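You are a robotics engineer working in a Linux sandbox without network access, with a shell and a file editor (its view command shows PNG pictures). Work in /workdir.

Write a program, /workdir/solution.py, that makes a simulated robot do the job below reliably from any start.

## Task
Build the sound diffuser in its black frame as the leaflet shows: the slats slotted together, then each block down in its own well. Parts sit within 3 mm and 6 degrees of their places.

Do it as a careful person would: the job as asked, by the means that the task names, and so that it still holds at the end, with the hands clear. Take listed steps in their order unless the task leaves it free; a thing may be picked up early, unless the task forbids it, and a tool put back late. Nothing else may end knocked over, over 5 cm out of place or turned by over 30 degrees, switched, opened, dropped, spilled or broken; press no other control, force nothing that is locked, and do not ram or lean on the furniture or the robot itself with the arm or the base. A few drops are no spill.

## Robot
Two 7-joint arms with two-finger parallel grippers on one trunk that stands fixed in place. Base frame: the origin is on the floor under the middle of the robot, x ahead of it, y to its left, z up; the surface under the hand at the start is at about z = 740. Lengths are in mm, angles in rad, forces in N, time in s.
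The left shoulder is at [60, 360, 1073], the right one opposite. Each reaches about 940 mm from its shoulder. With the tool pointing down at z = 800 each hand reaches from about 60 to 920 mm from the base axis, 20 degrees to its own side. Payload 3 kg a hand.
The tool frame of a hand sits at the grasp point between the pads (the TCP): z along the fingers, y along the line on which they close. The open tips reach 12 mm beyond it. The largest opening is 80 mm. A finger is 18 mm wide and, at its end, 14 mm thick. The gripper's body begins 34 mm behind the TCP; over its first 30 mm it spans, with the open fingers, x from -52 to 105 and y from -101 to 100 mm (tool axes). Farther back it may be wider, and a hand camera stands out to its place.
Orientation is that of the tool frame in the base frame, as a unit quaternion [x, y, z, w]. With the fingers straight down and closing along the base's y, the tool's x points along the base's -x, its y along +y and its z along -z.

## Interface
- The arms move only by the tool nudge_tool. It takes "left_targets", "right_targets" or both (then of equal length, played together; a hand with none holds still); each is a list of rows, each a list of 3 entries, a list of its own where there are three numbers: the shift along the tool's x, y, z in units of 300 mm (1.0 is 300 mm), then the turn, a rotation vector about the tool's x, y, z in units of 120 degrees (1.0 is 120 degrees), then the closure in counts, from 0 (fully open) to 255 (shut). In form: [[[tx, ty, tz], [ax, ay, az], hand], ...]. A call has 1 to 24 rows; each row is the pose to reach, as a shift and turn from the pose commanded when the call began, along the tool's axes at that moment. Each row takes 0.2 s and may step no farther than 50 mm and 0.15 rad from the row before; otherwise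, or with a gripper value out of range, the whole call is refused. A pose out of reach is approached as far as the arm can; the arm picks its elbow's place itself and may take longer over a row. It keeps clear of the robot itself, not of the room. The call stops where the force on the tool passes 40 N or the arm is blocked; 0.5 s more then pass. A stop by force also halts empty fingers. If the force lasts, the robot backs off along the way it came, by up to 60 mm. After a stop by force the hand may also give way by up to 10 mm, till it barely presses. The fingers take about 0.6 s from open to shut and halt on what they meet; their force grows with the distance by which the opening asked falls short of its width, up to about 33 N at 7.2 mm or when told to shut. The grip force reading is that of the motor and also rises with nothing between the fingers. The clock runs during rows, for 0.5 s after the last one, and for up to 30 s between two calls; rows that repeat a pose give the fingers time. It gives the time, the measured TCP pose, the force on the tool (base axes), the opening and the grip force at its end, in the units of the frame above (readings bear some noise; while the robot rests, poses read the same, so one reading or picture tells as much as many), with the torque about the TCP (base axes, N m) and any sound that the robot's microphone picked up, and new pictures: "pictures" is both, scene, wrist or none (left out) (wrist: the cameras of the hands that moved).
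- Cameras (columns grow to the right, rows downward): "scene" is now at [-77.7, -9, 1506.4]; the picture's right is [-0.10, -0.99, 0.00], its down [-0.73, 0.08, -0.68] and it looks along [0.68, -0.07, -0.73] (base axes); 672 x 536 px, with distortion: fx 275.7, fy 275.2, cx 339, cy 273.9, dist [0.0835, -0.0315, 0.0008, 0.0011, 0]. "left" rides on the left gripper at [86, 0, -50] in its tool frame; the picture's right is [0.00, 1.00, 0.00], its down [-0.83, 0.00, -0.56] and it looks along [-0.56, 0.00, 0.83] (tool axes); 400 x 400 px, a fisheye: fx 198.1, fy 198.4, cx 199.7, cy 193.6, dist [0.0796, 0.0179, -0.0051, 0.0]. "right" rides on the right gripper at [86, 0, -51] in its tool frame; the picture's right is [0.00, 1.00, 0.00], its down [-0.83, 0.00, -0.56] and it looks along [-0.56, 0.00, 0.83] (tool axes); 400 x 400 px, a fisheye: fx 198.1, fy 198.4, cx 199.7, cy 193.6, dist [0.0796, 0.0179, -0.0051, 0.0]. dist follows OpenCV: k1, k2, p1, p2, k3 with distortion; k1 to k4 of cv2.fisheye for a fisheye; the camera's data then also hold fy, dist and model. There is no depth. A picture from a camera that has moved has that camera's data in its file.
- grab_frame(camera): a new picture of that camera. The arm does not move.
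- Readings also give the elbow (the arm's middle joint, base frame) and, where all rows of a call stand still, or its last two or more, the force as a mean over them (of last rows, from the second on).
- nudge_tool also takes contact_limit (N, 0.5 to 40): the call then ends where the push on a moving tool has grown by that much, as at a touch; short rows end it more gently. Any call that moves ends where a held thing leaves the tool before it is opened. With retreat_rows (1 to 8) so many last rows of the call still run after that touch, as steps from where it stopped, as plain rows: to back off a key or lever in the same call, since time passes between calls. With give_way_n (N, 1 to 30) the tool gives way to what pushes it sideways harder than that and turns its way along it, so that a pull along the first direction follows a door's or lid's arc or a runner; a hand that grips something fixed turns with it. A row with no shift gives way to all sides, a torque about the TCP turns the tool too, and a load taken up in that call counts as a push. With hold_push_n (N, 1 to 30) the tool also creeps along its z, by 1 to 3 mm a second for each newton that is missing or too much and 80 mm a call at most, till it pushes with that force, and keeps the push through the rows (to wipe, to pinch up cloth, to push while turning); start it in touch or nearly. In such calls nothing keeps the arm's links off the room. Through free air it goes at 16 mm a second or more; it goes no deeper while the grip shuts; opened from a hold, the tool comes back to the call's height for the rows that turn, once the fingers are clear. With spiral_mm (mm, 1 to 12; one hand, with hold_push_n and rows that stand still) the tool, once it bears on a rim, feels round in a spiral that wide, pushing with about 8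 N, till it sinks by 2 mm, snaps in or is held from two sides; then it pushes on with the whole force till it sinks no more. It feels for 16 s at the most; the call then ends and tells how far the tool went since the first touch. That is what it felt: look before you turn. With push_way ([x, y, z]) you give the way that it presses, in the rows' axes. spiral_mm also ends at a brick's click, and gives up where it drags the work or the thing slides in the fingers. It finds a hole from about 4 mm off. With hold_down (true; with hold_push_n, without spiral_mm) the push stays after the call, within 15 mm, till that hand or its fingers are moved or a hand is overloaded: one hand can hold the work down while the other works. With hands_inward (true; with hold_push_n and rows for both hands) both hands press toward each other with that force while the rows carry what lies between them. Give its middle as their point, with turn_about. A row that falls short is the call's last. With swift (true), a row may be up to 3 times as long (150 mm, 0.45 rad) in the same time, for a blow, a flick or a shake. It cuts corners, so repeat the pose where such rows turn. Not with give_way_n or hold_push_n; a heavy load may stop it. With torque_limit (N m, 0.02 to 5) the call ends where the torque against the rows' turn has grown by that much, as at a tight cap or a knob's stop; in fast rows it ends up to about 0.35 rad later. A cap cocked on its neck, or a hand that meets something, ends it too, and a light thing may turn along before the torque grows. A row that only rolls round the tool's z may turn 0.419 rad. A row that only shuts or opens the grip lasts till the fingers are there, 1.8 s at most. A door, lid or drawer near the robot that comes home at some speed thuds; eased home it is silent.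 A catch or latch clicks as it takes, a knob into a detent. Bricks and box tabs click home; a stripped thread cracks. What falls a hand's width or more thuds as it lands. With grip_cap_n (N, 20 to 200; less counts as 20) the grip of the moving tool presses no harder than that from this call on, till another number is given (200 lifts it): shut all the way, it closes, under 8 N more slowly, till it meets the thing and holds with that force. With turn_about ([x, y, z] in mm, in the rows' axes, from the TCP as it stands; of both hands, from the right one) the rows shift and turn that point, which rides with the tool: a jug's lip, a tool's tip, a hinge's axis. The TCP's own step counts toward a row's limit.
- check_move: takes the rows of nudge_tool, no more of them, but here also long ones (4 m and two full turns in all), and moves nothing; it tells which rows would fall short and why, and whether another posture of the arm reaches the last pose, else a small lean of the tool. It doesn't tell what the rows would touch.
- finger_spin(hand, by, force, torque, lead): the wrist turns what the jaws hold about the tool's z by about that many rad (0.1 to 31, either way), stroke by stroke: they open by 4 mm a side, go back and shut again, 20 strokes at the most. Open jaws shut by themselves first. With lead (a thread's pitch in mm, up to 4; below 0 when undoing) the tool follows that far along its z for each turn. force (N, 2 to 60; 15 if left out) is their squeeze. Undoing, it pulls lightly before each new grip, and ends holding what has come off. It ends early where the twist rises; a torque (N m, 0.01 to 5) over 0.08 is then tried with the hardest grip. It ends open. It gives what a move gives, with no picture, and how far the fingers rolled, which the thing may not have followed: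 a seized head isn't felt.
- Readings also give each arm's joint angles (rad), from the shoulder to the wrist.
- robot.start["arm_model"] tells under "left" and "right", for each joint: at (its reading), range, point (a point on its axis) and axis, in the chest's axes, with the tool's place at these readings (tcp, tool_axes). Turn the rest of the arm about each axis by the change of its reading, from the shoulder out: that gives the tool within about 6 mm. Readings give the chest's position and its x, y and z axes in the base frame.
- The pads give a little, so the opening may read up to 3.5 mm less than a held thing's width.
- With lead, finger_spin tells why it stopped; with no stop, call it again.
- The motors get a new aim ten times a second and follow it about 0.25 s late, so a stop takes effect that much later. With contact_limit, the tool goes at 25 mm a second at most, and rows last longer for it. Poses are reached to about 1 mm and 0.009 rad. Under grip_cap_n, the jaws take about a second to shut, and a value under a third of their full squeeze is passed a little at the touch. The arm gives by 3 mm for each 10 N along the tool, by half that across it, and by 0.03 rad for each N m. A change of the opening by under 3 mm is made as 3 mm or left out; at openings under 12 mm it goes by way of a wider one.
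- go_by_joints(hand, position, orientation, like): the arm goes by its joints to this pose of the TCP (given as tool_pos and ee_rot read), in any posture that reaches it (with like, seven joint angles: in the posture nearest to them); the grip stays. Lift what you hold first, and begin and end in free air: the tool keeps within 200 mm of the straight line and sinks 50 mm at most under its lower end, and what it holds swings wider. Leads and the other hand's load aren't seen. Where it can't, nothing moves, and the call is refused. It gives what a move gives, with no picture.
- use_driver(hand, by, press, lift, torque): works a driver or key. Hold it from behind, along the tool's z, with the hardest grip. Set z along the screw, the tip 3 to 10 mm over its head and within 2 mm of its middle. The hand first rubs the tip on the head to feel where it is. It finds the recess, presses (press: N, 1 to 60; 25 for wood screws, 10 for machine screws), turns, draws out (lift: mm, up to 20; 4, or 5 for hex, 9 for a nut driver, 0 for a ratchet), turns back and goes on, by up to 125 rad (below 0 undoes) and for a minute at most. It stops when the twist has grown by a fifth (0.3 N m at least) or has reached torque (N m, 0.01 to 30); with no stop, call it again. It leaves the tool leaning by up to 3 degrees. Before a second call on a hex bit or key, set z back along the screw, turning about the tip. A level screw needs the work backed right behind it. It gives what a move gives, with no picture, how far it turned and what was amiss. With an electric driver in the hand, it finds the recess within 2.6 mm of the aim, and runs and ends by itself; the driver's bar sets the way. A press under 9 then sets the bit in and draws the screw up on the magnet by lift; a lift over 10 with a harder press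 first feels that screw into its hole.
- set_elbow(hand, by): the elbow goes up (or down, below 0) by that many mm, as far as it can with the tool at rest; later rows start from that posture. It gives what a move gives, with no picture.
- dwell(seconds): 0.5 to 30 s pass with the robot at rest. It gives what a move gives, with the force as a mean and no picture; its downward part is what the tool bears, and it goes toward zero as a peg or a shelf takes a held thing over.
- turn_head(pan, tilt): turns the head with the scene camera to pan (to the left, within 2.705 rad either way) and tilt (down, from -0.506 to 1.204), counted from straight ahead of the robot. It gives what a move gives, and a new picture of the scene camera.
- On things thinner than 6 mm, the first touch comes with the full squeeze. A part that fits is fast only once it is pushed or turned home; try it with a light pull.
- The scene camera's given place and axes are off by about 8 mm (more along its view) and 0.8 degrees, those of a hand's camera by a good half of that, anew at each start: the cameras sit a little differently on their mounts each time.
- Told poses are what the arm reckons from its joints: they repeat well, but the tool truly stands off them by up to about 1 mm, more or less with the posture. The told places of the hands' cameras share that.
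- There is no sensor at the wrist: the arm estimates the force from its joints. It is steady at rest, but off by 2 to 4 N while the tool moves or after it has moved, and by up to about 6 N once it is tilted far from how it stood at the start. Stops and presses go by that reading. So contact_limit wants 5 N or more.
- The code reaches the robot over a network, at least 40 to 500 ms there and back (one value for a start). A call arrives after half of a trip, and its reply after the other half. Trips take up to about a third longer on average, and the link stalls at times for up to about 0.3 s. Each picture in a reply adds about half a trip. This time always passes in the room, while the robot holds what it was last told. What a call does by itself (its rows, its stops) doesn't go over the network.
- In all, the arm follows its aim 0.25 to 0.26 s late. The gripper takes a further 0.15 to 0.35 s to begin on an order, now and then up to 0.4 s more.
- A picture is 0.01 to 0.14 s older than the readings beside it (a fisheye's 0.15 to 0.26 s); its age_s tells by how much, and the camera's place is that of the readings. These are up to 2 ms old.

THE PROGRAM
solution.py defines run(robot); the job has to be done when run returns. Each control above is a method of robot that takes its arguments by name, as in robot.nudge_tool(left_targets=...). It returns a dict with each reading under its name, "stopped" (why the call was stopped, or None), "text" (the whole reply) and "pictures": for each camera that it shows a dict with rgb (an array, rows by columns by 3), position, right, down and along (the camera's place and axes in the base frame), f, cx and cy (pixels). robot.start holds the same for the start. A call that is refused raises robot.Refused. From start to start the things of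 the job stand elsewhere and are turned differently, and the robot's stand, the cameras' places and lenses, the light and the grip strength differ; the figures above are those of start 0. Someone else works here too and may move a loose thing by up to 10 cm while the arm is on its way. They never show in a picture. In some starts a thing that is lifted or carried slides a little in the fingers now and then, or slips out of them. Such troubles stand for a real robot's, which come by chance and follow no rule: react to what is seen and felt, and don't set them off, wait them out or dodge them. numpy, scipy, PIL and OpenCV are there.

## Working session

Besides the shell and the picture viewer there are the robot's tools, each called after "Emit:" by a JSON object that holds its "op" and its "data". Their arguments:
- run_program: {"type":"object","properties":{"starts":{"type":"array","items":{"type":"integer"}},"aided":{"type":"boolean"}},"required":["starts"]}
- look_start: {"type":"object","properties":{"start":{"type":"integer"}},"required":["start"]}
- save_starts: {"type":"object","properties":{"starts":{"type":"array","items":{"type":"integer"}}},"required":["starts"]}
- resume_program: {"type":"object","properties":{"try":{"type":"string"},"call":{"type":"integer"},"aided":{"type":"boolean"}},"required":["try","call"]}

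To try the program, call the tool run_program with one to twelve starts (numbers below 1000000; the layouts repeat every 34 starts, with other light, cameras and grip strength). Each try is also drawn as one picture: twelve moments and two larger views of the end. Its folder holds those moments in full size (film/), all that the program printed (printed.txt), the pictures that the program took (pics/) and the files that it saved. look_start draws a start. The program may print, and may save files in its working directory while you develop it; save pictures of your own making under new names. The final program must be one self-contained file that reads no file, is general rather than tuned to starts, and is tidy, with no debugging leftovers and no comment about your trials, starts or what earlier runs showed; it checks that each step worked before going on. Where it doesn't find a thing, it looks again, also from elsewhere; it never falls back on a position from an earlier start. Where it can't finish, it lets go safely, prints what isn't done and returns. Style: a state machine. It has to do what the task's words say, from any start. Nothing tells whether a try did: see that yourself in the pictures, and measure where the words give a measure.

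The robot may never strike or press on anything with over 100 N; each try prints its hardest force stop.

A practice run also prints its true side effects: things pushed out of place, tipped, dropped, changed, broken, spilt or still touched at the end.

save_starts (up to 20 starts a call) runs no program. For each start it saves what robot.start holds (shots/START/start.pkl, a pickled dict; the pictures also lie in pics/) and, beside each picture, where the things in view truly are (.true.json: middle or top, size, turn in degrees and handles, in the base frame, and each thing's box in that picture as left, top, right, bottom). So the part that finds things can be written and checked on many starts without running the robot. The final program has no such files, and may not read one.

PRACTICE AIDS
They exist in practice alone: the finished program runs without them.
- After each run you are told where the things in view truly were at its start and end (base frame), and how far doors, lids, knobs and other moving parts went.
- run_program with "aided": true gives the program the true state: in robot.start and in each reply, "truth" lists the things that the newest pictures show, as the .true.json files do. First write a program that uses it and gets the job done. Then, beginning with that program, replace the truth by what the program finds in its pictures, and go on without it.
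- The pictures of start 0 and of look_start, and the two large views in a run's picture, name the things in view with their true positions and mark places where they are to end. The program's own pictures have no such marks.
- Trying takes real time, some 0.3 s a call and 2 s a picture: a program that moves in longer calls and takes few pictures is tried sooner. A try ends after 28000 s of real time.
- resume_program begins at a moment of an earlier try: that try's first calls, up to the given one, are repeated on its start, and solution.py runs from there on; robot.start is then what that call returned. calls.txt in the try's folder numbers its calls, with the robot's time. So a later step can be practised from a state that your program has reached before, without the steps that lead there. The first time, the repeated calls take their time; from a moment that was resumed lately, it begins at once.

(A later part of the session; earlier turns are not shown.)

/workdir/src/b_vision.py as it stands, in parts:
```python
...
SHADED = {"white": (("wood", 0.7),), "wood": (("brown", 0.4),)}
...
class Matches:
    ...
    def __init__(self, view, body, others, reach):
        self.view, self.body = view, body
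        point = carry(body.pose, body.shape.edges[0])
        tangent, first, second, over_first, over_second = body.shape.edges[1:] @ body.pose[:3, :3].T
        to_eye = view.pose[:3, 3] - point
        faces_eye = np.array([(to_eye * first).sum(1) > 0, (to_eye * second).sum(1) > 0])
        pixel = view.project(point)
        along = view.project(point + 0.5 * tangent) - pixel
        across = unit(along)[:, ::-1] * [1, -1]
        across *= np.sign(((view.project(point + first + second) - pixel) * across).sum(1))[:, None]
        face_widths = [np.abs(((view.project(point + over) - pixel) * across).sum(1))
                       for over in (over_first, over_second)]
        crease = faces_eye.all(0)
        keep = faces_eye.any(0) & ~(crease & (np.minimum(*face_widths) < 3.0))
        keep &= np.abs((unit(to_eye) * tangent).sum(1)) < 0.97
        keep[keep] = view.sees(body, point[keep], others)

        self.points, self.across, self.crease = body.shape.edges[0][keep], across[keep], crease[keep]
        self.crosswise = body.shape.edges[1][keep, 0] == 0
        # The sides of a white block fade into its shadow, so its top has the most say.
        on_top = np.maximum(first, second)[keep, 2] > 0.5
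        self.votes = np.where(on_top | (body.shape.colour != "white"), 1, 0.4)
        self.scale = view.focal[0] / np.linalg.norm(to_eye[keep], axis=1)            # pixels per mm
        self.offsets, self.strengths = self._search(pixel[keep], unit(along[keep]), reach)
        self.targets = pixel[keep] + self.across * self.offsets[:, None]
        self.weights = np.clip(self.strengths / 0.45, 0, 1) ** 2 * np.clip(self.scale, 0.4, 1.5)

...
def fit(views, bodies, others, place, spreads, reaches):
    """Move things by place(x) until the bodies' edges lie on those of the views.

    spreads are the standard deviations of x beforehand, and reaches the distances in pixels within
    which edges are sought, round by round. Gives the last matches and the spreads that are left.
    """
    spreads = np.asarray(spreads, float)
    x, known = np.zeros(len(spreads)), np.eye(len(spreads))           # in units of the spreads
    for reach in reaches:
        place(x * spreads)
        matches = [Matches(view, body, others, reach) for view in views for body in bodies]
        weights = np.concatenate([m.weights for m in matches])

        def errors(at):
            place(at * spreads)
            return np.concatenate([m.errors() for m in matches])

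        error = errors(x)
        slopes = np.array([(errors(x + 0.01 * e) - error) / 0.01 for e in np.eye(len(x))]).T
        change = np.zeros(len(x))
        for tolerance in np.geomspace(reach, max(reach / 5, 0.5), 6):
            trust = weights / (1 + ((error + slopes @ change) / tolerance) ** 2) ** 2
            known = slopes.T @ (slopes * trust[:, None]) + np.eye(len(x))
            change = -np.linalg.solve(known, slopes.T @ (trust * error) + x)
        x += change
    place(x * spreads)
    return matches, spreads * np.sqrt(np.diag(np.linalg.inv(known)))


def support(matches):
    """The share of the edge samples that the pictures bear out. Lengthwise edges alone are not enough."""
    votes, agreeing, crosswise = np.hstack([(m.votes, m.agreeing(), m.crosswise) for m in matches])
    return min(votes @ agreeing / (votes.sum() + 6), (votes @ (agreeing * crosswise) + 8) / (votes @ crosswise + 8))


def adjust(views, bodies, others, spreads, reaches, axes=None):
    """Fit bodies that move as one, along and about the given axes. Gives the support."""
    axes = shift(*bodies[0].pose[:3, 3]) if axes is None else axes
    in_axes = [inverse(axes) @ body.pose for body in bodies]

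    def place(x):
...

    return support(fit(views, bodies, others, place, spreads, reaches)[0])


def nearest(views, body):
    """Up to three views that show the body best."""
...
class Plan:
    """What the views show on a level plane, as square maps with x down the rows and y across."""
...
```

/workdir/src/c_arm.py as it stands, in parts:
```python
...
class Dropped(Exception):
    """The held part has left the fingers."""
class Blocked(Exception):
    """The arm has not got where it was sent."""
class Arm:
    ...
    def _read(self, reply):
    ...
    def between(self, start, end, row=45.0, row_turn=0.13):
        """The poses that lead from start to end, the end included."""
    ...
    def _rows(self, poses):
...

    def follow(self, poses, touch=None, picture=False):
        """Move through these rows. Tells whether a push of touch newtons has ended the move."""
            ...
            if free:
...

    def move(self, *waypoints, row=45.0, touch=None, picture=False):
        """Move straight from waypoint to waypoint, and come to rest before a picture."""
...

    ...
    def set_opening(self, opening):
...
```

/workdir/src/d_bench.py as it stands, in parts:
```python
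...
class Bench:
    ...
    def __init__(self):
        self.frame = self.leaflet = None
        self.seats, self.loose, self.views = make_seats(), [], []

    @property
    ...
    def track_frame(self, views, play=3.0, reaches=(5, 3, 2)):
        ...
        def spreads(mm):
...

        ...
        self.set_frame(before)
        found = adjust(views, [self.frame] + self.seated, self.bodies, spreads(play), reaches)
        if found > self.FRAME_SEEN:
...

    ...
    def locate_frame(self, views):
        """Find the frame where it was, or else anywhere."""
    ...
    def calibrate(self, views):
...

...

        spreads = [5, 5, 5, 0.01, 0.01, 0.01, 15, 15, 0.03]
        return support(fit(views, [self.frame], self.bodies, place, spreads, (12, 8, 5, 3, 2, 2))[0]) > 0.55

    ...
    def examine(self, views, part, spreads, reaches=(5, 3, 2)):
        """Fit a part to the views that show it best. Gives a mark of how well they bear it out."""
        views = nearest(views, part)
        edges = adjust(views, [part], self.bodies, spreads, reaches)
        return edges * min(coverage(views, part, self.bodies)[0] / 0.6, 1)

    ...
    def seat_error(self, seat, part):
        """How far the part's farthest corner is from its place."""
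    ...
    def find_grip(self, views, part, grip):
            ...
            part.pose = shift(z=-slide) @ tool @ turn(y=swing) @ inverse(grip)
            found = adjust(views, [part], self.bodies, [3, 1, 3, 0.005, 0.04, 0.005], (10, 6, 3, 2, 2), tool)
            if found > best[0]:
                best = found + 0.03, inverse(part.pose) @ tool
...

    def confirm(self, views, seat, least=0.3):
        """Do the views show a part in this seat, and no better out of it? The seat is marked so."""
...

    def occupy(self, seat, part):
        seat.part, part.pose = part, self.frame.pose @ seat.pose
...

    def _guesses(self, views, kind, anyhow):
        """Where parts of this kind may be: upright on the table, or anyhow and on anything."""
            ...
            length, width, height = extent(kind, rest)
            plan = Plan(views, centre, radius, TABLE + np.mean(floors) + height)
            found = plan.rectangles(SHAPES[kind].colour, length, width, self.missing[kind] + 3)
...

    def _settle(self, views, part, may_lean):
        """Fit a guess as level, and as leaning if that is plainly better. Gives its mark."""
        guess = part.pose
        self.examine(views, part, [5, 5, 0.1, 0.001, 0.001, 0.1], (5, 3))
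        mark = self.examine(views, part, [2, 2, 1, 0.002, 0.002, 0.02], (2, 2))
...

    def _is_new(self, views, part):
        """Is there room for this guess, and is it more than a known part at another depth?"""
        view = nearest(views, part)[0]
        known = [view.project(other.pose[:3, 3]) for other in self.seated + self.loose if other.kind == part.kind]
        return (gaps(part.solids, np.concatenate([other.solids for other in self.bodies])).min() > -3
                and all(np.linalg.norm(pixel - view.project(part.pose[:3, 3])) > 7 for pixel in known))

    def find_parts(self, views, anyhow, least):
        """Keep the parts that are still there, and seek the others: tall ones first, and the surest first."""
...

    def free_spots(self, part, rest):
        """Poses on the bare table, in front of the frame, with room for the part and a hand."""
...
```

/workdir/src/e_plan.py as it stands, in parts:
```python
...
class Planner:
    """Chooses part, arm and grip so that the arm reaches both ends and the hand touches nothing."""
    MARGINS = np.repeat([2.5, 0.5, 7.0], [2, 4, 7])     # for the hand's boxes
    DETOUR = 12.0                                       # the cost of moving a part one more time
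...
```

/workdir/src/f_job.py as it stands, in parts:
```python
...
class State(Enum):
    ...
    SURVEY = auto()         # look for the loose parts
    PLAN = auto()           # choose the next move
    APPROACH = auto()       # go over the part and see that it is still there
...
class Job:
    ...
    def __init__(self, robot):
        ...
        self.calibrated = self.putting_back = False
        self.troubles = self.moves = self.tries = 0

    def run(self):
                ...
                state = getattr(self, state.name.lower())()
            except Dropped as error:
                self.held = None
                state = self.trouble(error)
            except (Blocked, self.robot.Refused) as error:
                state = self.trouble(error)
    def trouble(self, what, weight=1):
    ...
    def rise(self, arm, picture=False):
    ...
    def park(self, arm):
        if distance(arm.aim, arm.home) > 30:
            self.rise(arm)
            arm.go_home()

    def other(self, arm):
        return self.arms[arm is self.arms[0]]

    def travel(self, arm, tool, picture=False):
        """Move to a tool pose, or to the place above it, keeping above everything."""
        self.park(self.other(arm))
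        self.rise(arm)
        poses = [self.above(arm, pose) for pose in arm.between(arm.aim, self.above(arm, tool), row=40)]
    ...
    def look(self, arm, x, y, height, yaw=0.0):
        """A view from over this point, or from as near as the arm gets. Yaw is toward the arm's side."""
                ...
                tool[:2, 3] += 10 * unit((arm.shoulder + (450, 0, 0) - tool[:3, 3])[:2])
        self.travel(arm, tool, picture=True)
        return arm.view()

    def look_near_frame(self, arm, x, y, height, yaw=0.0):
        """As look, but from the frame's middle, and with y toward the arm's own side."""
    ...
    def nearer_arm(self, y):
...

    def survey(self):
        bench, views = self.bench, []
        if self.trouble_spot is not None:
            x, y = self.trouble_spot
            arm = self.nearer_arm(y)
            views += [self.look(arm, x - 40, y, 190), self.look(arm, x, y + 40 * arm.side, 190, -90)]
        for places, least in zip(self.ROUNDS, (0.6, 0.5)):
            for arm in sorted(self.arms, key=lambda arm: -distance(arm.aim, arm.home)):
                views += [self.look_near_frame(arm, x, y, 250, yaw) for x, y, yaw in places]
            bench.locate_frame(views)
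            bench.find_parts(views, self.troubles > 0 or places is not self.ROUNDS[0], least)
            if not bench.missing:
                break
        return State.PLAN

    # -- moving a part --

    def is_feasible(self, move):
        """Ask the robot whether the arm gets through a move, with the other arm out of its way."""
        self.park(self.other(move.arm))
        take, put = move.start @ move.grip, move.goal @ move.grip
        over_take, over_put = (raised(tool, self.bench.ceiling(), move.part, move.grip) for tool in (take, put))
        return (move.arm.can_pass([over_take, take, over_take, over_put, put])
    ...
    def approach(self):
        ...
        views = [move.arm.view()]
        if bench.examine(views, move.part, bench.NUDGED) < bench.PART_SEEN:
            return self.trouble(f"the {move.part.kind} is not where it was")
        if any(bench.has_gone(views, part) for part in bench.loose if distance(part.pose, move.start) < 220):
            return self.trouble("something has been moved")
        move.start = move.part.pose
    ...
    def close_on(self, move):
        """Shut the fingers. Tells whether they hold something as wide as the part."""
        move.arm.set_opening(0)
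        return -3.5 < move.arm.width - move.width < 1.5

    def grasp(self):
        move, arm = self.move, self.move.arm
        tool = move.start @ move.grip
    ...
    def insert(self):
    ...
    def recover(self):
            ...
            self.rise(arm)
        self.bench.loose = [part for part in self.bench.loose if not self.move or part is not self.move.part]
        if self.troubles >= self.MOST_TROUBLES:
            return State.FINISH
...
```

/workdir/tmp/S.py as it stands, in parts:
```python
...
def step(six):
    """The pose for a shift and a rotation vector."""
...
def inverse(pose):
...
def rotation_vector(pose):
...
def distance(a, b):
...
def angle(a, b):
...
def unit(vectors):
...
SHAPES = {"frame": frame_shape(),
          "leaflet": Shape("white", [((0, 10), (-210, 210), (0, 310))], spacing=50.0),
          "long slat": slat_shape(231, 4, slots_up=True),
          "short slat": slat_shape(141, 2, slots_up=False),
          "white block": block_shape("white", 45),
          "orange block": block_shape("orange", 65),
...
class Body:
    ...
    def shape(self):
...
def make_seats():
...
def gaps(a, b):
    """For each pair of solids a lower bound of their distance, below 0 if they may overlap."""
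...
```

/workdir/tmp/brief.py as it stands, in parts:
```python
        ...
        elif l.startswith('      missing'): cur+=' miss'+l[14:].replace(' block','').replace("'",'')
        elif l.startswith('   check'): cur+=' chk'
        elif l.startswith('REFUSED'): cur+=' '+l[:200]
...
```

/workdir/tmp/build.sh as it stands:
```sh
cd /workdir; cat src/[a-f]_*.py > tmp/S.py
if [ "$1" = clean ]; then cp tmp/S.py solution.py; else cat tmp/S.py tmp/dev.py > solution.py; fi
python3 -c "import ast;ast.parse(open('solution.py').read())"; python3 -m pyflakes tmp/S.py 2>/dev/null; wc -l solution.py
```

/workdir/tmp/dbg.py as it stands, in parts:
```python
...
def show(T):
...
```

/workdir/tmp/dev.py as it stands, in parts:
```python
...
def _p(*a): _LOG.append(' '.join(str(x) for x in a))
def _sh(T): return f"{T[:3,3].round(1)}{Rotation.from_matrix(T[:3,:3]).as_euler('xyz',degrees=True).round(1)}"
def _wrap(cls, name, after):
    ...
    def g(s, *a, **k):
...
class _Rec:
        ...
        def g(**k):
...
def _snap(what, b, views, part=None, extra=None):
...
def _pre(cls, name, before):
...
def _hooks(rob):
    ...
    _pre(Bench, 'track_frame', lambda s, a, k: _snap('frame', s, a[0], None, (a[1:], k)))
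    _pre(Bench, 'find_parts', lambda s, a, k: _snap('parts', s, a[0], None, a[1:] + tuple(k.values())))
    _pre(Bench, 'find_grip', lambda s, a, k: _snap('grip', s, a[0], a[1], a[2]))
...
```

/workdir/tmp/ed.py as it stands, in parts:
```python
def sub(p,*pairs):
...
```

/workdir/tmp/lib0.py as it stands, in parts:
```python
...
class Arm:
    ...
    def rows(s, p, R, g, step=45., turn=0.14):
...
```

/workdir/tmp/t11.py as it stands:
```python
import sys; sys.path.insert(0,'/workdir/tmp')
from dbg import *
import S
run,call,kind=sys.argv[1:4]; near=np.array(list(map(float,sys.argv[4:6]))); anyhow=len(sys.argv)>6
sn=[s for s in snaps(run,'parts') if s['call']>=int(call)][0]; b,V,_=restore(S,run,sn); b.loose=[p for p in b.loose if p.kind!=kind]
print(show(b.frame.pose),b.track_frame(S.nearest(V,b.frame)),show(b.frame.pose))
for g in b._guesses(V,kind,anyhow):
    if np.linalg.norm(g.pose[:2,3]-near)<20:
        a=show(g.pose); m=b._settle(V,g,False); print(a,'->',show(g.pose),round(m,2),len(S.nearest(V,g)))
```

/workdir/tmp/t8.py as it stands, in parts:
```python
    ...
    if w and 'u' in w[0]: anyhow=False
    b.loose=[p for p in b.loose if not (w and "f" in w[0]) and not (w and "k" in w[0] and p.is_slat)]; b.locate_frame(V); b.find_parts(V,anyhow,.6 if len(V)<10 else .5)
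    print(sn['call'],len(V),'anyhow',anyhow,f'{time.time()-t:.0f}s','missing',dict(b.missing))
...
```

```bash
cd /workdir && python3 tmp/t11.py runs/011_start3 90 "long slat" 562 560 1; python3 tmp/calls.py 011_start4 123 126 | cut -c1-600; python3 tmp/brief.py runs/011_start5 | cut -c1-200 | grep -B1 -A1 TROUBLE
```

```text
[660.57  60.23 740.21] [ 0.05  0.05 -0.17] 0.8245614035087719 [660.57  60.23 740.21] [ 0.05  0.05 -0.17]
[560.57 555.43 754.  ] [0. 0. 0.] -> [562.77 554.57 753.76] [-0.   -0.   -0.04] 0.3 3
[560.57 555.43 758.  ] [0. 0. 0.] -> [563.   553.1  757.77] [-0.   0.  -0.1] 0.31 3
[562.17 557.03 742.5 ] [90.  0.  0.] -> [560.03 556.45 742.35] [90.   -0.   -0.14] 0.16 3
[562.17 557.03 742.5 ] [-90.   0.   0.] -> [564.1  556.6  742.58] [-90.     0.    -0.16] 0.28 3
[562.17 557.03 746.5 ] [90.  0.  0.] -> [560.21 559.88 746.05] [90.    0.   -0.08] 0.21 3
[562.17 557.03 746.5 ] [-90.   0.   0.] -> [563.85 560.18 746.52] [-90.    -0.    -0.11] 0.29 3
[560.44 550.1  764.  ] [0.   0.   1.24] -> [561.37 550.55 763.89] [-0.    0.   -0.33] 0.35 3
[563.47 542.8  764.  ] [0.   0.   6.21] -> [562.66 543.27 763.71] [ 0.   -0.    6.72] 0.16 3
[561.37 553.83 752.5 ] [90.  0.  0.] -> [562.77 552.96 753.1 ] [90.   0.  -0.1] 0.2 3
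[561.37 553.83 752.5 ] [-90.   0.   0.] -> [563.11 552.79 753.22] [-90.     0.01  -0.16] 0.3 3
123 nudge_tool left 8 rows to [  -1.     0.2 -104.3][0. 0. 0.] g207 limNone -> [610.1, -62.4, 881.6] F [-0.5, -0.4, 0.5] T [-0.03, -0.08, 0.12] w 15.3 J [0.15, 0.78, 0.63, 1.58, -0.52, 0.96, -2.2] | None | left joints allow a turn about the tool's z of: [1.571, -4.887]
124 nudge_tool left 22 rows to [-176.2 -249.6  -94.4][  -0.8    0.3 -158.3] g207 limNone -> [434.5, 187.1, 976.5] F [0.5, 0.5, 1.3] T [0.02, -0.01, 0.15] w 15.3 J [-0.01, -0.3, 0.46, 2.63, 0.18, 0.78, -0.07] | None | left joints allow a turn about the tool's z of: [3.665, -2.793]
125 nudge_tool left 6 rows to [ 34.8  22.8 -13.2][  0.1   0.1 -21.5] g207 limNone -> [410.2, 221.0, 989.9] F [-0.3, 0.3, 0.7] T [-0.05, -0.17, 0.14] w 15.3 J [-0.05, -0.45, 0.44, 2.72, 0.25, 0.85, 0.18] | None | left joints allow a turn about the tool's z of: [4.712, -2.443]
126 nudge_tool left 8 rows to [-180.1   80.    -0.1][-0.1 -0.   0. ] g207 limNone -> [590.7, 301.2, 989.2] F [1.1, 0.4, 1.1] T [-0.08, 0.17, 0.03] w 15.3 J [-0.23, 0.06, 0.35, 2.22, -0.02, 0.86, 0.13] | None | left joints allow a turn about the tool's z of: [3.665, -1.92]
#184 R white r 3 c 3 l-0 y0: e.83 
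   #190 !!! TROUBLE the part has slipped from the fingers SURVEY f.61 miss{}
#203 R white r 3 c 3 l-0 y0: e.82 g.79 f.68 g.81 f.66 end[-0.2 0.3 0.4] f.69 e.84 e.86
--
#281 R green r 1 c 1 l-10 y0: e.91 
   #286 !!! TROUBLE the part has slipped from the fingers SURVEY f.72 miss{}
#297 R green r 1 c 1 l-10 y0: e.89 g.86 f.73 g.81 f.61 end[ 0.3 0.2 -0.1] f.64 e.85 e.85
```

```bash
cd /workdir && grep -A22 "parts" runs/011_start4/log.txt | grep "short slat\|parts" | head -16; rm -f tmp/t.png; python3 tmp/t9.py "011_start4,parts,19,short slat,576,255,757,0,0,90" "011_start3,parts,90,long slat,562,560,754,0,0,0" "011_start4,parts,140,short slat,576,255,757,0,0,90"; cp tmp/t.png tmp/t1.png; python3 tmp/t6.py runs/011_start4 frame:87; python3 -c "
import cv2,numpy as np
a=cv2.imread('tmp/t1.png');b=cv2.imread('tmp/t.png');cv2.imwrite('tmp/t.png',np.vstack([a,b]))"
```

```text
   parts 
      short slat [612.5 256.5 755.8][ 0.   0.  90.3] 0.80 
      short slat [648.6 256.5 758.1][ 0.  -0.  90.1] 0.79 
      short slat [540.7 256.6 757.3][ 0.   0.  90.2] 0.69 
      missing {'short slat': 1}
   parts 
      short slat [612.3 256.6 755.8][ 0.  -0.  90.1] 0.63 
      short slat [648.1 256.7 757.5][ 0.   0.  90.1] 0.63 
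      short slat [539.8 257.  754.6][-0. -0. 90.] 0.48 
      short slat [695.6  43.7 758.9][-11.3   6.7  87.8] 0.56 
   parts 
      missing {'short slat': 1}
   parts 
      short slat [696.5   0.6 754.2][ -9.4 -10.   92.2] 0.55 
!!! TROUBLE no way is seen to place a short slat
011_start4,parts,19,short slat,576,255,757,0,0,90 0.37 [0.89 1.  ]
011_start3,parts,90,long slat,562,560,754,0,0,0 0.52 [0.93 0.92]
011_start4,parts,140,short slat,576,255,757,0,0,90 0.4 [0.89 1.  ]
frame:87 0.4959016393442623
```

View /workdir/tmp/t.png

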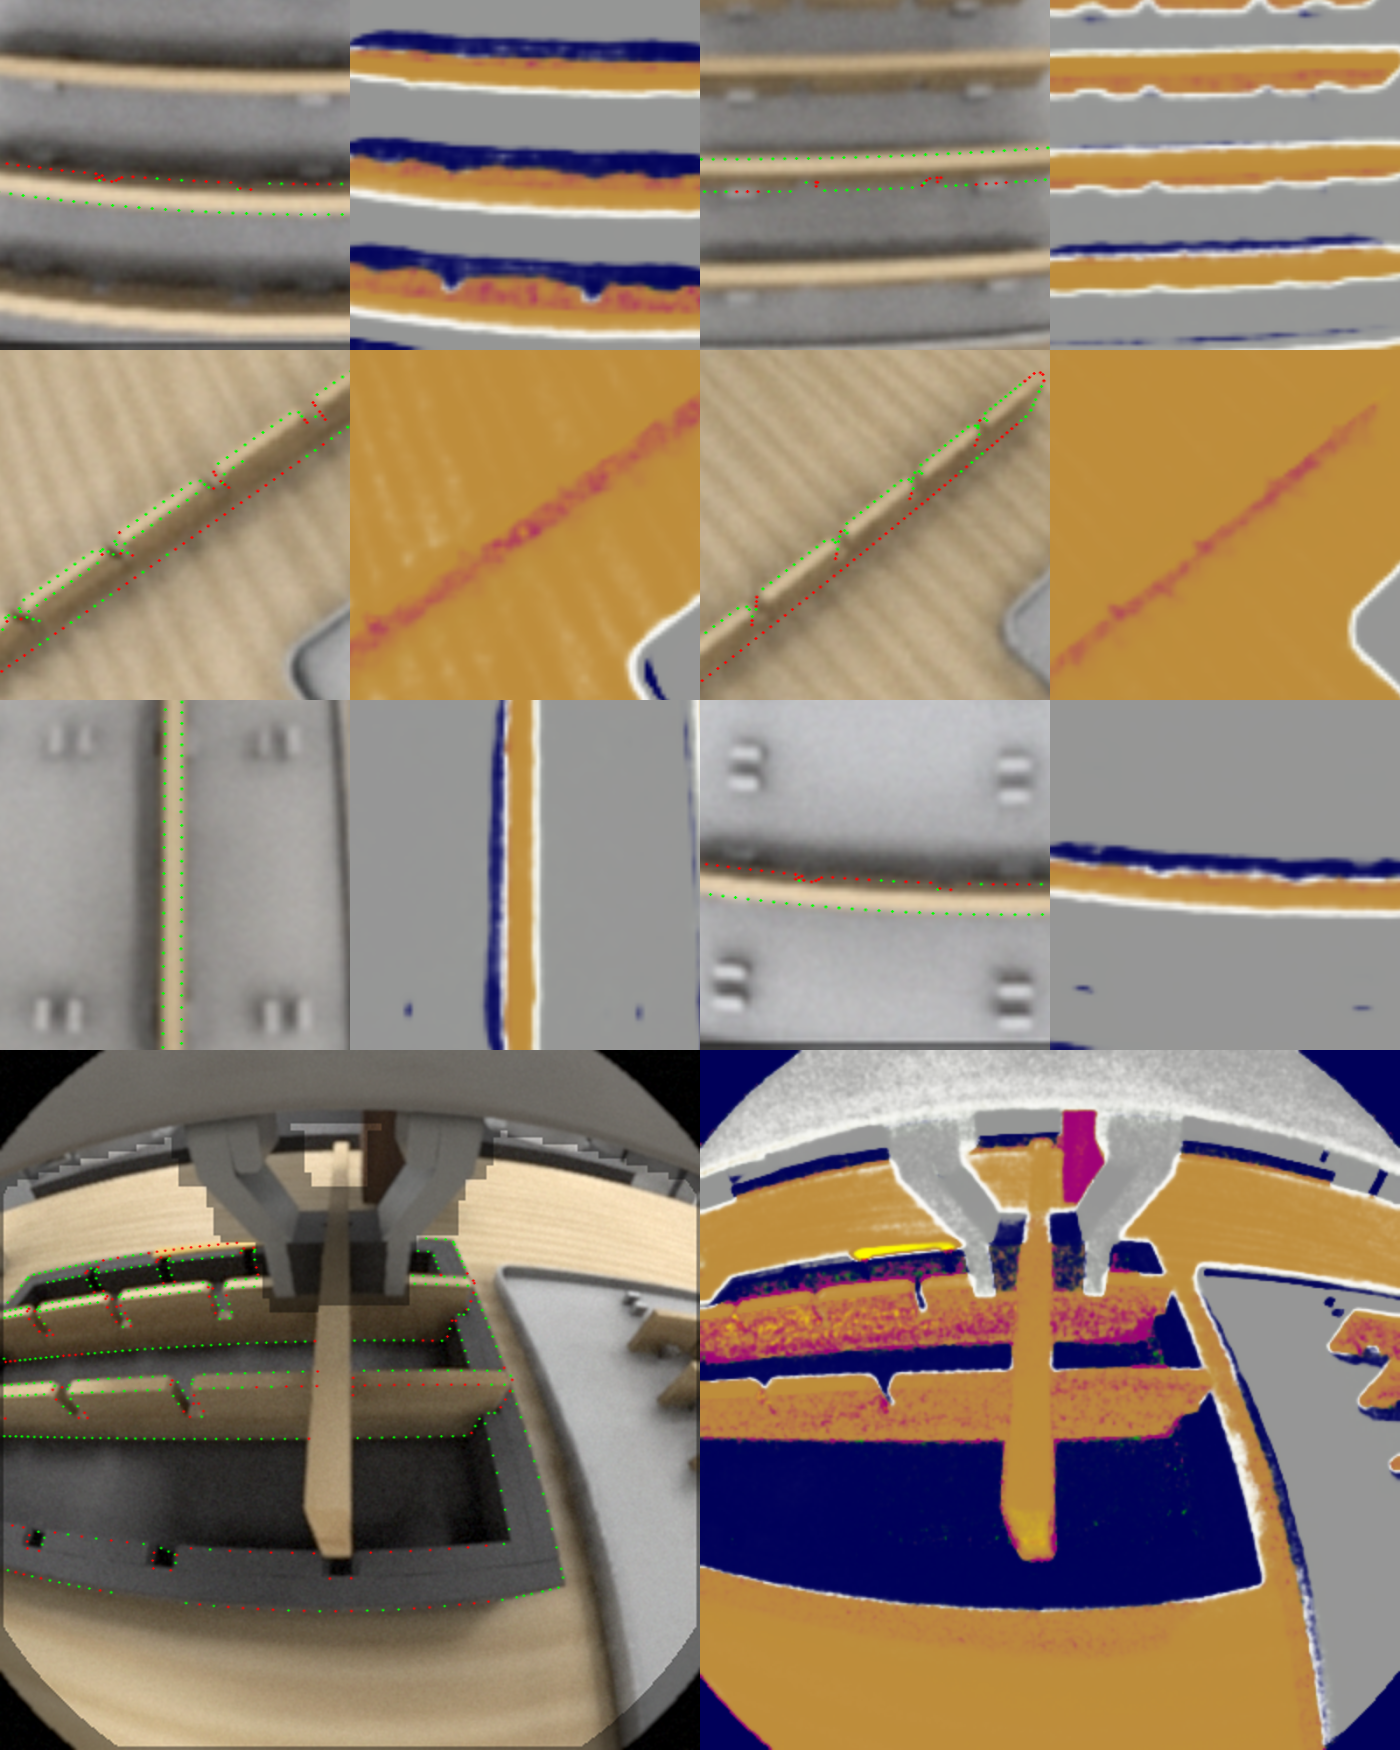

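```bash
cd /workdir && python3 - <<'E'
import sys; sys.path.insert(0,'tmp')
from ed import sub
sub('src/b_vision.py','''        # The sides of a white block fade into its shadow, so its top has the most say.
        on_top = np.maximum(first, second)[keep, 2] > 0.5
        self.votes = np.where(on_top | (body.shape.colour != "white"), 1, 0.4)
''','''        # Edges seen end-on have little say, and so have light sides, which fade into their shadow.
        faded = (np.maximum(first, second)[keep, 2] < 0.5) & (body.shape.colour in SHADED)
        self.votes = np.linalg.norm(np.cross(unit(to_eye), tangent), axis=1)[keep] * np.where(faded, 0.4, 1)
''','''def support(matches):
    """The share of the edge samples that the pictures bear out. Lengthwise edges alone are not enough."""
    votes, agreeing, crosswise = np.hstack([(m.votes, m.agreeing(), m.crosswise) for m in matches])
    return min(votes @ agreeing / (votes.sum() + 6), (votes @ (agreeing * crosswise) + 8) / (votes @ crosswise + 8))
''','''def support(matches):
    """The share of the edge samples that the pictures bear out."""
    votes, agreeing = np.hstack([(m.votes, m.agreeing()) for m in matches])
    return votes @ agreeing / (votes.sum() + 5)


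def crosswise_support(matches):
    """The same for ends and slots, which tell a slat from any other long edge."""
    votes, agreeing = np.hstack([(m.votes * m.crosswise, m.agreeing()) for m in matches])
    return (votes @ agreeing + 6) / (votes.sum() + 6)
''','''along and about the given axes. Gives the support."""''','''along and about the given axes. Gives the matches."""''',
'''    return support(fit(views, bodies, others, place, spreads, reaches)[0])''','''    return fit(views, bodies, others, place, spreads, reaches)''',
'''round by round. Gives the last matches and the spreads that are left.''','''round by round. Gives the last matches.''',
'''    x, known = np.zeros(len(spreads)), np.eye(len(spreads))           # in units of the spreads''','''    x = np.zeros(len(spreads))                      # in units of the spreads''',
'''    return matches, spreads * np.sqrt(np.diag(np.linalg.inv(known)))''','''    return matches''')
sub('src/d_bench.py','found = adjust(views, [self.frame] + self.seated, self.bodies, spreads(play), reaches)','found = support(adjust(views, [self.frame] + self.seated, self.bodies, spreads(play), reaches))',
'(12, 8, 5, 3, 2, 2))[0]) > 0.55','(12, 8, 5, 3, 2, 2))) > 0.55',
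'''        edges = adjust(views, [part], self.bodies, spreads, reaches)
''','''        matches = adjust(views, [part], self.bodies, spreads, reaches)
        edges = min(support(matches), crosswise_support(matches) if part.is_slat else 1)
''','''            found = adjust(views, [part], self.bodies, [3, 1, 3, 0.005, 0.04, 0.005], (10, 6, 3, 2, 2), tool)
''','''            spreads = [3, 1, 3, 0.005, 0.04, 0.005]
            found = support(adjust(views, [part], self.bodies, spreads, (10, 6, 3, 2, 2), tool))
''','''        self.seats, self.loose, self.views = make_seats(), [], []
''','''        self.seats, self.loose = make_seats(), []
        self.views, self.guesses = [], []       # of the last survey
''')
s=open('src/d_bench.py').read()
a=s.index('    def confirm(self'); b=s.index('    def occupy(')
s=s[:a]+'''    def sits(self, seat, part):
        """A well leaves no room for more than a fit's own error: a part that has caught stands far higher."""
        return part.kind == seat.kind and self.seat_error(seat, part) < 6

    def confirm(self, views, seat):
        """Do the views show the seat's part in its place? If not, the seat counts as open again."""
        part, mark = seat.part, self.examine(views, seat.part, [1, 1, 2, 0.01, 0.01, 0.01])
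        if mark > 0.3 and self.sits(seat, part):
            self.occupy(seat, part)
        else:
            seat.part = None
        return seat.part is not None

'''+s[b:]
a=s.index('    def find_parts('); b=s.index('    def free_spots(')
s=s[:a]+'''    def _accept(self, guesses, least, may_lean):
        """Take over the guesses whose mark is high enough, the best first. Gives the others."""
        marks = {part: self._settle(part, may_lean) for part in guesses if self.missing[part.kind]}
        ranked = sorted(marks, key=marks.get, reverse=True)
        for part in ranked:
            if marks[part] > least and self._is_new(part):
                self.loose.append(part)
        for seat, part in itertools.product(self.open_seats, self.loose):
            if self.sits(seat, part):
                self.occupy(seat, part)
        return [part for part in ranked if marks[part] > 0.3 and self._is_new(part)]

    def find_parts(self, anyhow):
        """Keep the parts that are still there, and seek the others, tall ones first as they hide others.

        Only parts that plainly stand upright are taken over. The rest remain guesses.
        """
        self.loose = [part for part in self.loose if self.examine(self.views, part, self.NUDGED) > 0.55]
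        kinds = sorted(self.missing, key=lambda kind: (-SHAPES[kind].size[2], -SHAPES[kind].size[0]))
        guesses = {kind: self._guesses(kind, anyhow) for kind in kinds}
        for least, kind in itertools.product([1] if anyhow else [0.75, 0.68, 0.62], kinds):
            guesses[kind] = self._accept(guesses[kind], least, anyhow)
        self.guesses = [part for kind in kinds for part in guesses[kind]]

    def judge_guess(self):
        """Decide on the first guess and its rivals at the same spot, now that there are close views."""
        rivals = [part for part in self.guesses if part.kind == self.guesses[0].kind
                  and np.linalg.norm((part.pose - self.guesses[0].pose)[:2, 3]) < 25]
        self._accept(rivals, 0.58, may_lean=True)
        self.guesses = [part for part in self.guesses if part not in rivals and self._is_new(part)]

'''+s[b:]
open('src/d_bench.py','w').write(s)
sub('src/d_bench.py','def _guesses(self, views, kind, anyhow):','def _guesses(self, kind, anyhow):','plan = Plan(views, centre, radius,','plan = Plan(self.views, centre, radius,',
'''    def _settle(self, views, part, may_lean):
        """Fit a guess as level, and as leaning if that is plainly better. Gives its mark."""
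        guess = part.pose
''','''    def _settle(self, part, may_lean):
        """Fit a guess as level, and as leaning if that is plainly better. Gives its mark."""
        views, guess = self.views, part.pose
''','''    def _is_new(self, views, part):
        """Is there room for this guess, and is it more than a known part at another depth?"""
        view = nearest(views, part)[0]
''','''    def _is_new(self, part):
        """Is such a part missing, is there room for it, and is it more than a known one at another depth?"""
        view = nearest(self.views, part)[0]
''','''        return (gaps(part.solids, np.concatenate([other.solids for other in self.bodies])).min() > -3
''','''        return (self.missing[part.kind] > 0
                and gaps(part.solids, np.concatenate([other.solids for other in self.bodies])).min() > -3
''')
s=open('src/f_job.py').read()
a=s.index('    def survey(self'); b=s.index('    # -- moving a part --')
s=s[:a]+'''    def survey(self):
        bench = self.bench
        if self.round == 0:
            bench.views = [] if self.trouble_spot is None else self.look_closely(*self.trouble_spot)
        for arm in sorted(self.arms, key=lambda arm: -distance(arm.aim, arm.home)):
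            bench.views += [self.look_near_frame(arm, x, y, 250, yaw) for x, y, yaw in self.ROUNDS[self.round]]
        bench.locate_frame(bench.views)
        bench.find_parts(anyhow=self.troubles + self.round > 0)
        self.round, self.tries = self.round + 1, 0
        return State.LOOK_CLOSER

    def look_closer(self):
        bench = self.bench
        if bench.guesses and self.tries < bench.missing.total() + 3:
            bench.views += self.look_closely(*bench.guesses[0].pose[:2, 3])
            missing = bench.missing.total()
            bench.judge_guess()
            self.tries += bench.missing.total() == missing
            return State.LOOK_CLOSER
        return State.SURVEY if bench.missing and self.round < len(self.ROUNDS) else State.PLAN

'''+s[b:]
open('src/f_job.py','w').write(s)
sub('src/f_job.py','''    PLAN = auto() ''','''    LOOK_CLOSER = auto()    # make sure of a part that has fallen or shows badly
    PLAN = auto() ''','''        self.troubles = self.moves = self.tries = 0''','''        self.troubles = self.moves = self.tries = self.round = 0''',
'''        self.travel(arm, tool, picture=True)
        return arm.view()
''','''        self.rise(arm)
        arm.opening = 80
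        self.travel(arm, tool, picture=True)
        return arm.view()

    def look_closely(self, x, y):
        """Two low views of a spot, at right angles."""
        arm = self.nearer_arm(y)
        return [self.look(arm, x + 10, y, 170), self.look(arm, x, y - 10 * arm.side, 170, -90)]
''','''        self.bench.loose = [part for part in self.bench.loose if not self.move or part is not self.move.part]
''','''        self.round = 0
''','''            except Dropped as error:
                self.held = None
''','''            except Dropped as error:
                self.bench.loose = [part for part in self.bench.loose if part is not self.held]
                self.held = None
''','''        move.arm.set_opening(0)
        return''','''        try:
            move.arm.set_opening(0)
        except Blocked:                     # the first touch on a thin part can pass the force limit
            move.arm.set_opening(0)
        return''','''        if bench.examine(views, move.part, bench.NUDGED) < bench.PART_SEEN:
            return self.trouble(f"the {move.part.kind} is not where it was")
''','''        if bench.examine(views, move.part, bench.NUDGED) < bench.PART_SEEN:
            bench.loose.remove(move.part)
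            return self.trouble(f"the {move.part.kind} is not where it was")
''')
s=open('src/c_arm.py').read()
a=s.index('    def follow(self'); b=s.index('    def move(self')
s=s[:a]+'''    def _play(self, poses, **options):
        """One call. Tells whether its contact limit has ended it."""
        self._read(self.robot.nudge_tool(**self._rows(poses), **options))
        stopped = self.reply["stopped"]
        if not stopped:
            self.aim = poses[-1]
            return False
        if "as much as was asked" in stopped:
            line = [pose for start, end in zip((self.aim, *poses), poses)
                    for pose in self.between(start, end, row=0.3, row_turn=0.003)]
            self.aim = min(line, key=lambda pose: distance(pose, self.pose) + 100 * angle(pose, self.pose))
            return True
        self.aim = self.pose
        if "left the tool" in stopped:
            raise Dropped("the part has slipped from the fingers")
        raise Blocked(f"the {self.name} arm was {stopped}")

    def _make_good(self, **options):
        """In free air the readings tell whether the reckoned aim still holds, since rows are relative."""
        target, error = self.aim, inverse(self.aim) @ self.pose
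        if distance(target, self.pose) < 2.5 and angle(target, self.pose) < 0.02:
            self.aim = target @ step(0.25 * np.append(error[:3, 3], rotation_vector(error)))
            return
        self.aim = self.pose
        self._play(self.between(self.aim, target)[:self.ROWS - 3] + [target] * 3, **options)
        if distance(target, self.pose) > 4 or angle(target, self.pose) > 0.05:
            self.aim = self.pose
            raise Blocked(f"the {self.name} arm falls short")

    def follow(self, poses, touch=None, picture=False):
        """Move through these rows. Tells whether a push of touch newtons has ended the move."""
        for first in range(0, len(poses), self.ROWS):
            batch, options = poses[first:first + self.ROWS], {"contact_limit": touch} if touch else {}
            if picture and first + self.ROWS >= len(poses):
                options["pictures"] = "wrist"
            length = distance(self.aim, batch[-1])
            if self._play(batch, **options):
                return True
            if not touch and length > 15:
                self._make_good(**options)
        return False

'''+s[b:]
open('src/c_arm.py','w').write(s)
sub('src/e_plan.py','np.repeat([2.5, 0.5, 7.0]','np.repeat([2.5, 2.0, 7.0]')
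sub('tmp/dev.py',"_pre(Bench, 'find_parts', lambda s, a, k: _snap('parts', s, a[0], None, a[1:] + tuple(k.values())))","_pre(Bench, 'find_parts', lambda s, a, k: _snap('parts', s, s.views, None, a + tuple(k.values())))\n    _pre(Bench, 'judge_guess', lambda s, a, k: (_snap('judge', s, s.views, None, [(g.kind, g.pose.copy()) for g in s.guesses]), _p('   guess', s.guesses[0].kind, _sh(s.guesses[0].pose), round(s.guesses[0].mark, 2), 'of', len(s.guesses)), setattr(s, 'g0', s.guesses[0]), setattr(s, 'l0', list(s.loose))))\n    _wrap(Bench, 'judge_guess', lambda s, a, k, r, p: _p('   judged', round(s.g0.mark, 2), [f'{b.kind} {_sh(b.pose)} {b.mark:.2f}' for b in s.loose if b not in s.l0], 'missing', dict(s.missing)))\n    _wrap(Bench, '_settle', lambda s, a, k, r, p: setattr(a[0], 'mark', r))")
sub('tmp/t8.py','b.find_parts(V,anyhow,.6 if len(V)<10 else .5)','b.views=V; b.find_parts(anyhow); print([(g.kind[0],g.pose[:3,3].round().tolist(),round(b._settle(g,anyhow),2)) for g in b.guesses[:6]])')
sub('tmp/t11.py','b._guesses(V,kind,anyhow)','b._guesses(kind,anyhow)','b._settle(V,g,False)','b._settle(g,False)','print(show(b.frame.pose),b.track','b.views=V; print(show(b.frame.pose),b.track')
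sub('tmp/brief.py',"        elif l.startswith('   check')","        elif l.startswith('   judged'): cur+=' J'+l.split()[1]+('+'+l.split(\"']\")[0][-4:] if \"']\" in l else '-')\n        elif l.startswith('   check')")
E
sh tmp/build.sh; python3 tmp/t8.py runs/011_start4 19f 145ak | grep -v "  brown\|  green\|  orange\|  white" & python3 tmp/t8.py runs/011_start3 19f 91ak | grep -v "  brown\|  green\|  orange\|  white" > tmp/o2.txt; wait; cat tmp/o2.txt; python3 tmp/t4.py 0 4 27
```

```text
1697 solution.py
[('s', [577.0, 257.0, 758.0], np.float64(0.49)), ('s', [577.0, 257.0, 758.0], np.float64(0.49)), ('s', [261.0, -211.0, 754.0], np.float64(0.45)), ('s', [262.0, -211.0, 758.0], np.float64(0.46)), ('s', [262.0, 134.0, 754.0], np.float64(0.45)), ('s', [694.0, 41.0, 754.0], np.float64(0.41))]
19 6 anyhow False 12s missing {'short slat': 1}
   long slat [684.49 256.4  758.49] [ 0.01  0.   90.16] 0.77
   short slat [648.57 256.54 758.1 ] [ 0.01 -0.   90.15] 0.79
   short slat [612.48 256.43 755.73] [ 0.   0.  90.3] 0.79
   long slat [720.46 256.67 757.78] [-0.04 -0.   90.1 ] 0.63
   short slat [540.75 256.54 757.46] [ 0.04  0.02 90.16] 0.62
[('s', [576.0, 256.0, 755.0], np.float64(0.51)), ('s', [576.0, 256.0, 758.0], np.float64(0.5)), ('s', [576.0, 256.0, 757.0], np.float64(0.54)), ('s', [689.0, 24.0, 785.0], np.float64(0.44)), ('s', [695.0, 51.0, 754.0], np.float64(0.37)), ('s', [599.0, -24.0, 835.0], np.float64(0.39))]
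145 18 anyhow True 31s missing {'short slat': 1}
[]
19 6 anyhow False 12s missing {}
   long slat [735.08 354.75 757.56] [-0.   -0.   89.97] 0.87
   long slat [771.78 354.97 755.4 ] [-0.01  0.   89.85] 0.74
   short slat [699.53 354.94 755.74] [ 0.   -0.   89.89] 0.85
   short slat [663.26 355.   755.05] [-0.   -0.   89.84] 0.78
   short slat [627.02 355.27 757.22] [-0.01  0.   89.74] 0.69
   short slat [590.98 355.75 756.4 ] [ 0.04 -0.01 89.81] 0.64
[('l', [561.0, 551.0, 764.0], np.float64(0.35)), ('l', [563.0, 555.0, 754.0], np.float64(0.36)), ('l', [563.0, 553.0, 758.0], np.float64(0.31)), ('l', [563.0, 551.0, 756.0], np.float64(0.36)), ('s', [664.0, 355.0, 754.0], np.float64(0.78)), ('s', [591.0, 356.0, 755.0], np.float64(0.77))]
91 20 anyhow True 77s missing {'long slat': 1, 'short slat': 4}
0 (610, -40) 1 9s Lb>[391  61] Lly-90 Lly-90 Ls Ls Lsy-180 Ls Rw Rwy90 Rw Ro>[ 431 -339]y90 Rw Ro Ro Roy90 Ro Rgy180 Rgy90 Rg Lb Lb Lb
4 (610, -40) 1 9s Lb>[391  61] Lly-90 Lly-90 Ls Ls Lsy-180 Ls/-5y-180 Rw Rw Rw Ro>[ 431 -339] Rw Ro Ro Roy90 Ro Rg Rgy90 Rg Lb Lb Lb
27 (710, -140) 1 10s Lb>[451   1]/25 Ll/20o45y-90 Ll/15o45y-90 Ls/5 Ls/20 Ls/-20y-180 Ls/20o45 Rwy90 Rw Rw Ro>[ 531 -439] Rw Ro Ro Roy90 Ro Rg Rg/15y90 Rg/30 Rb Lb/30 Lb/40
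```

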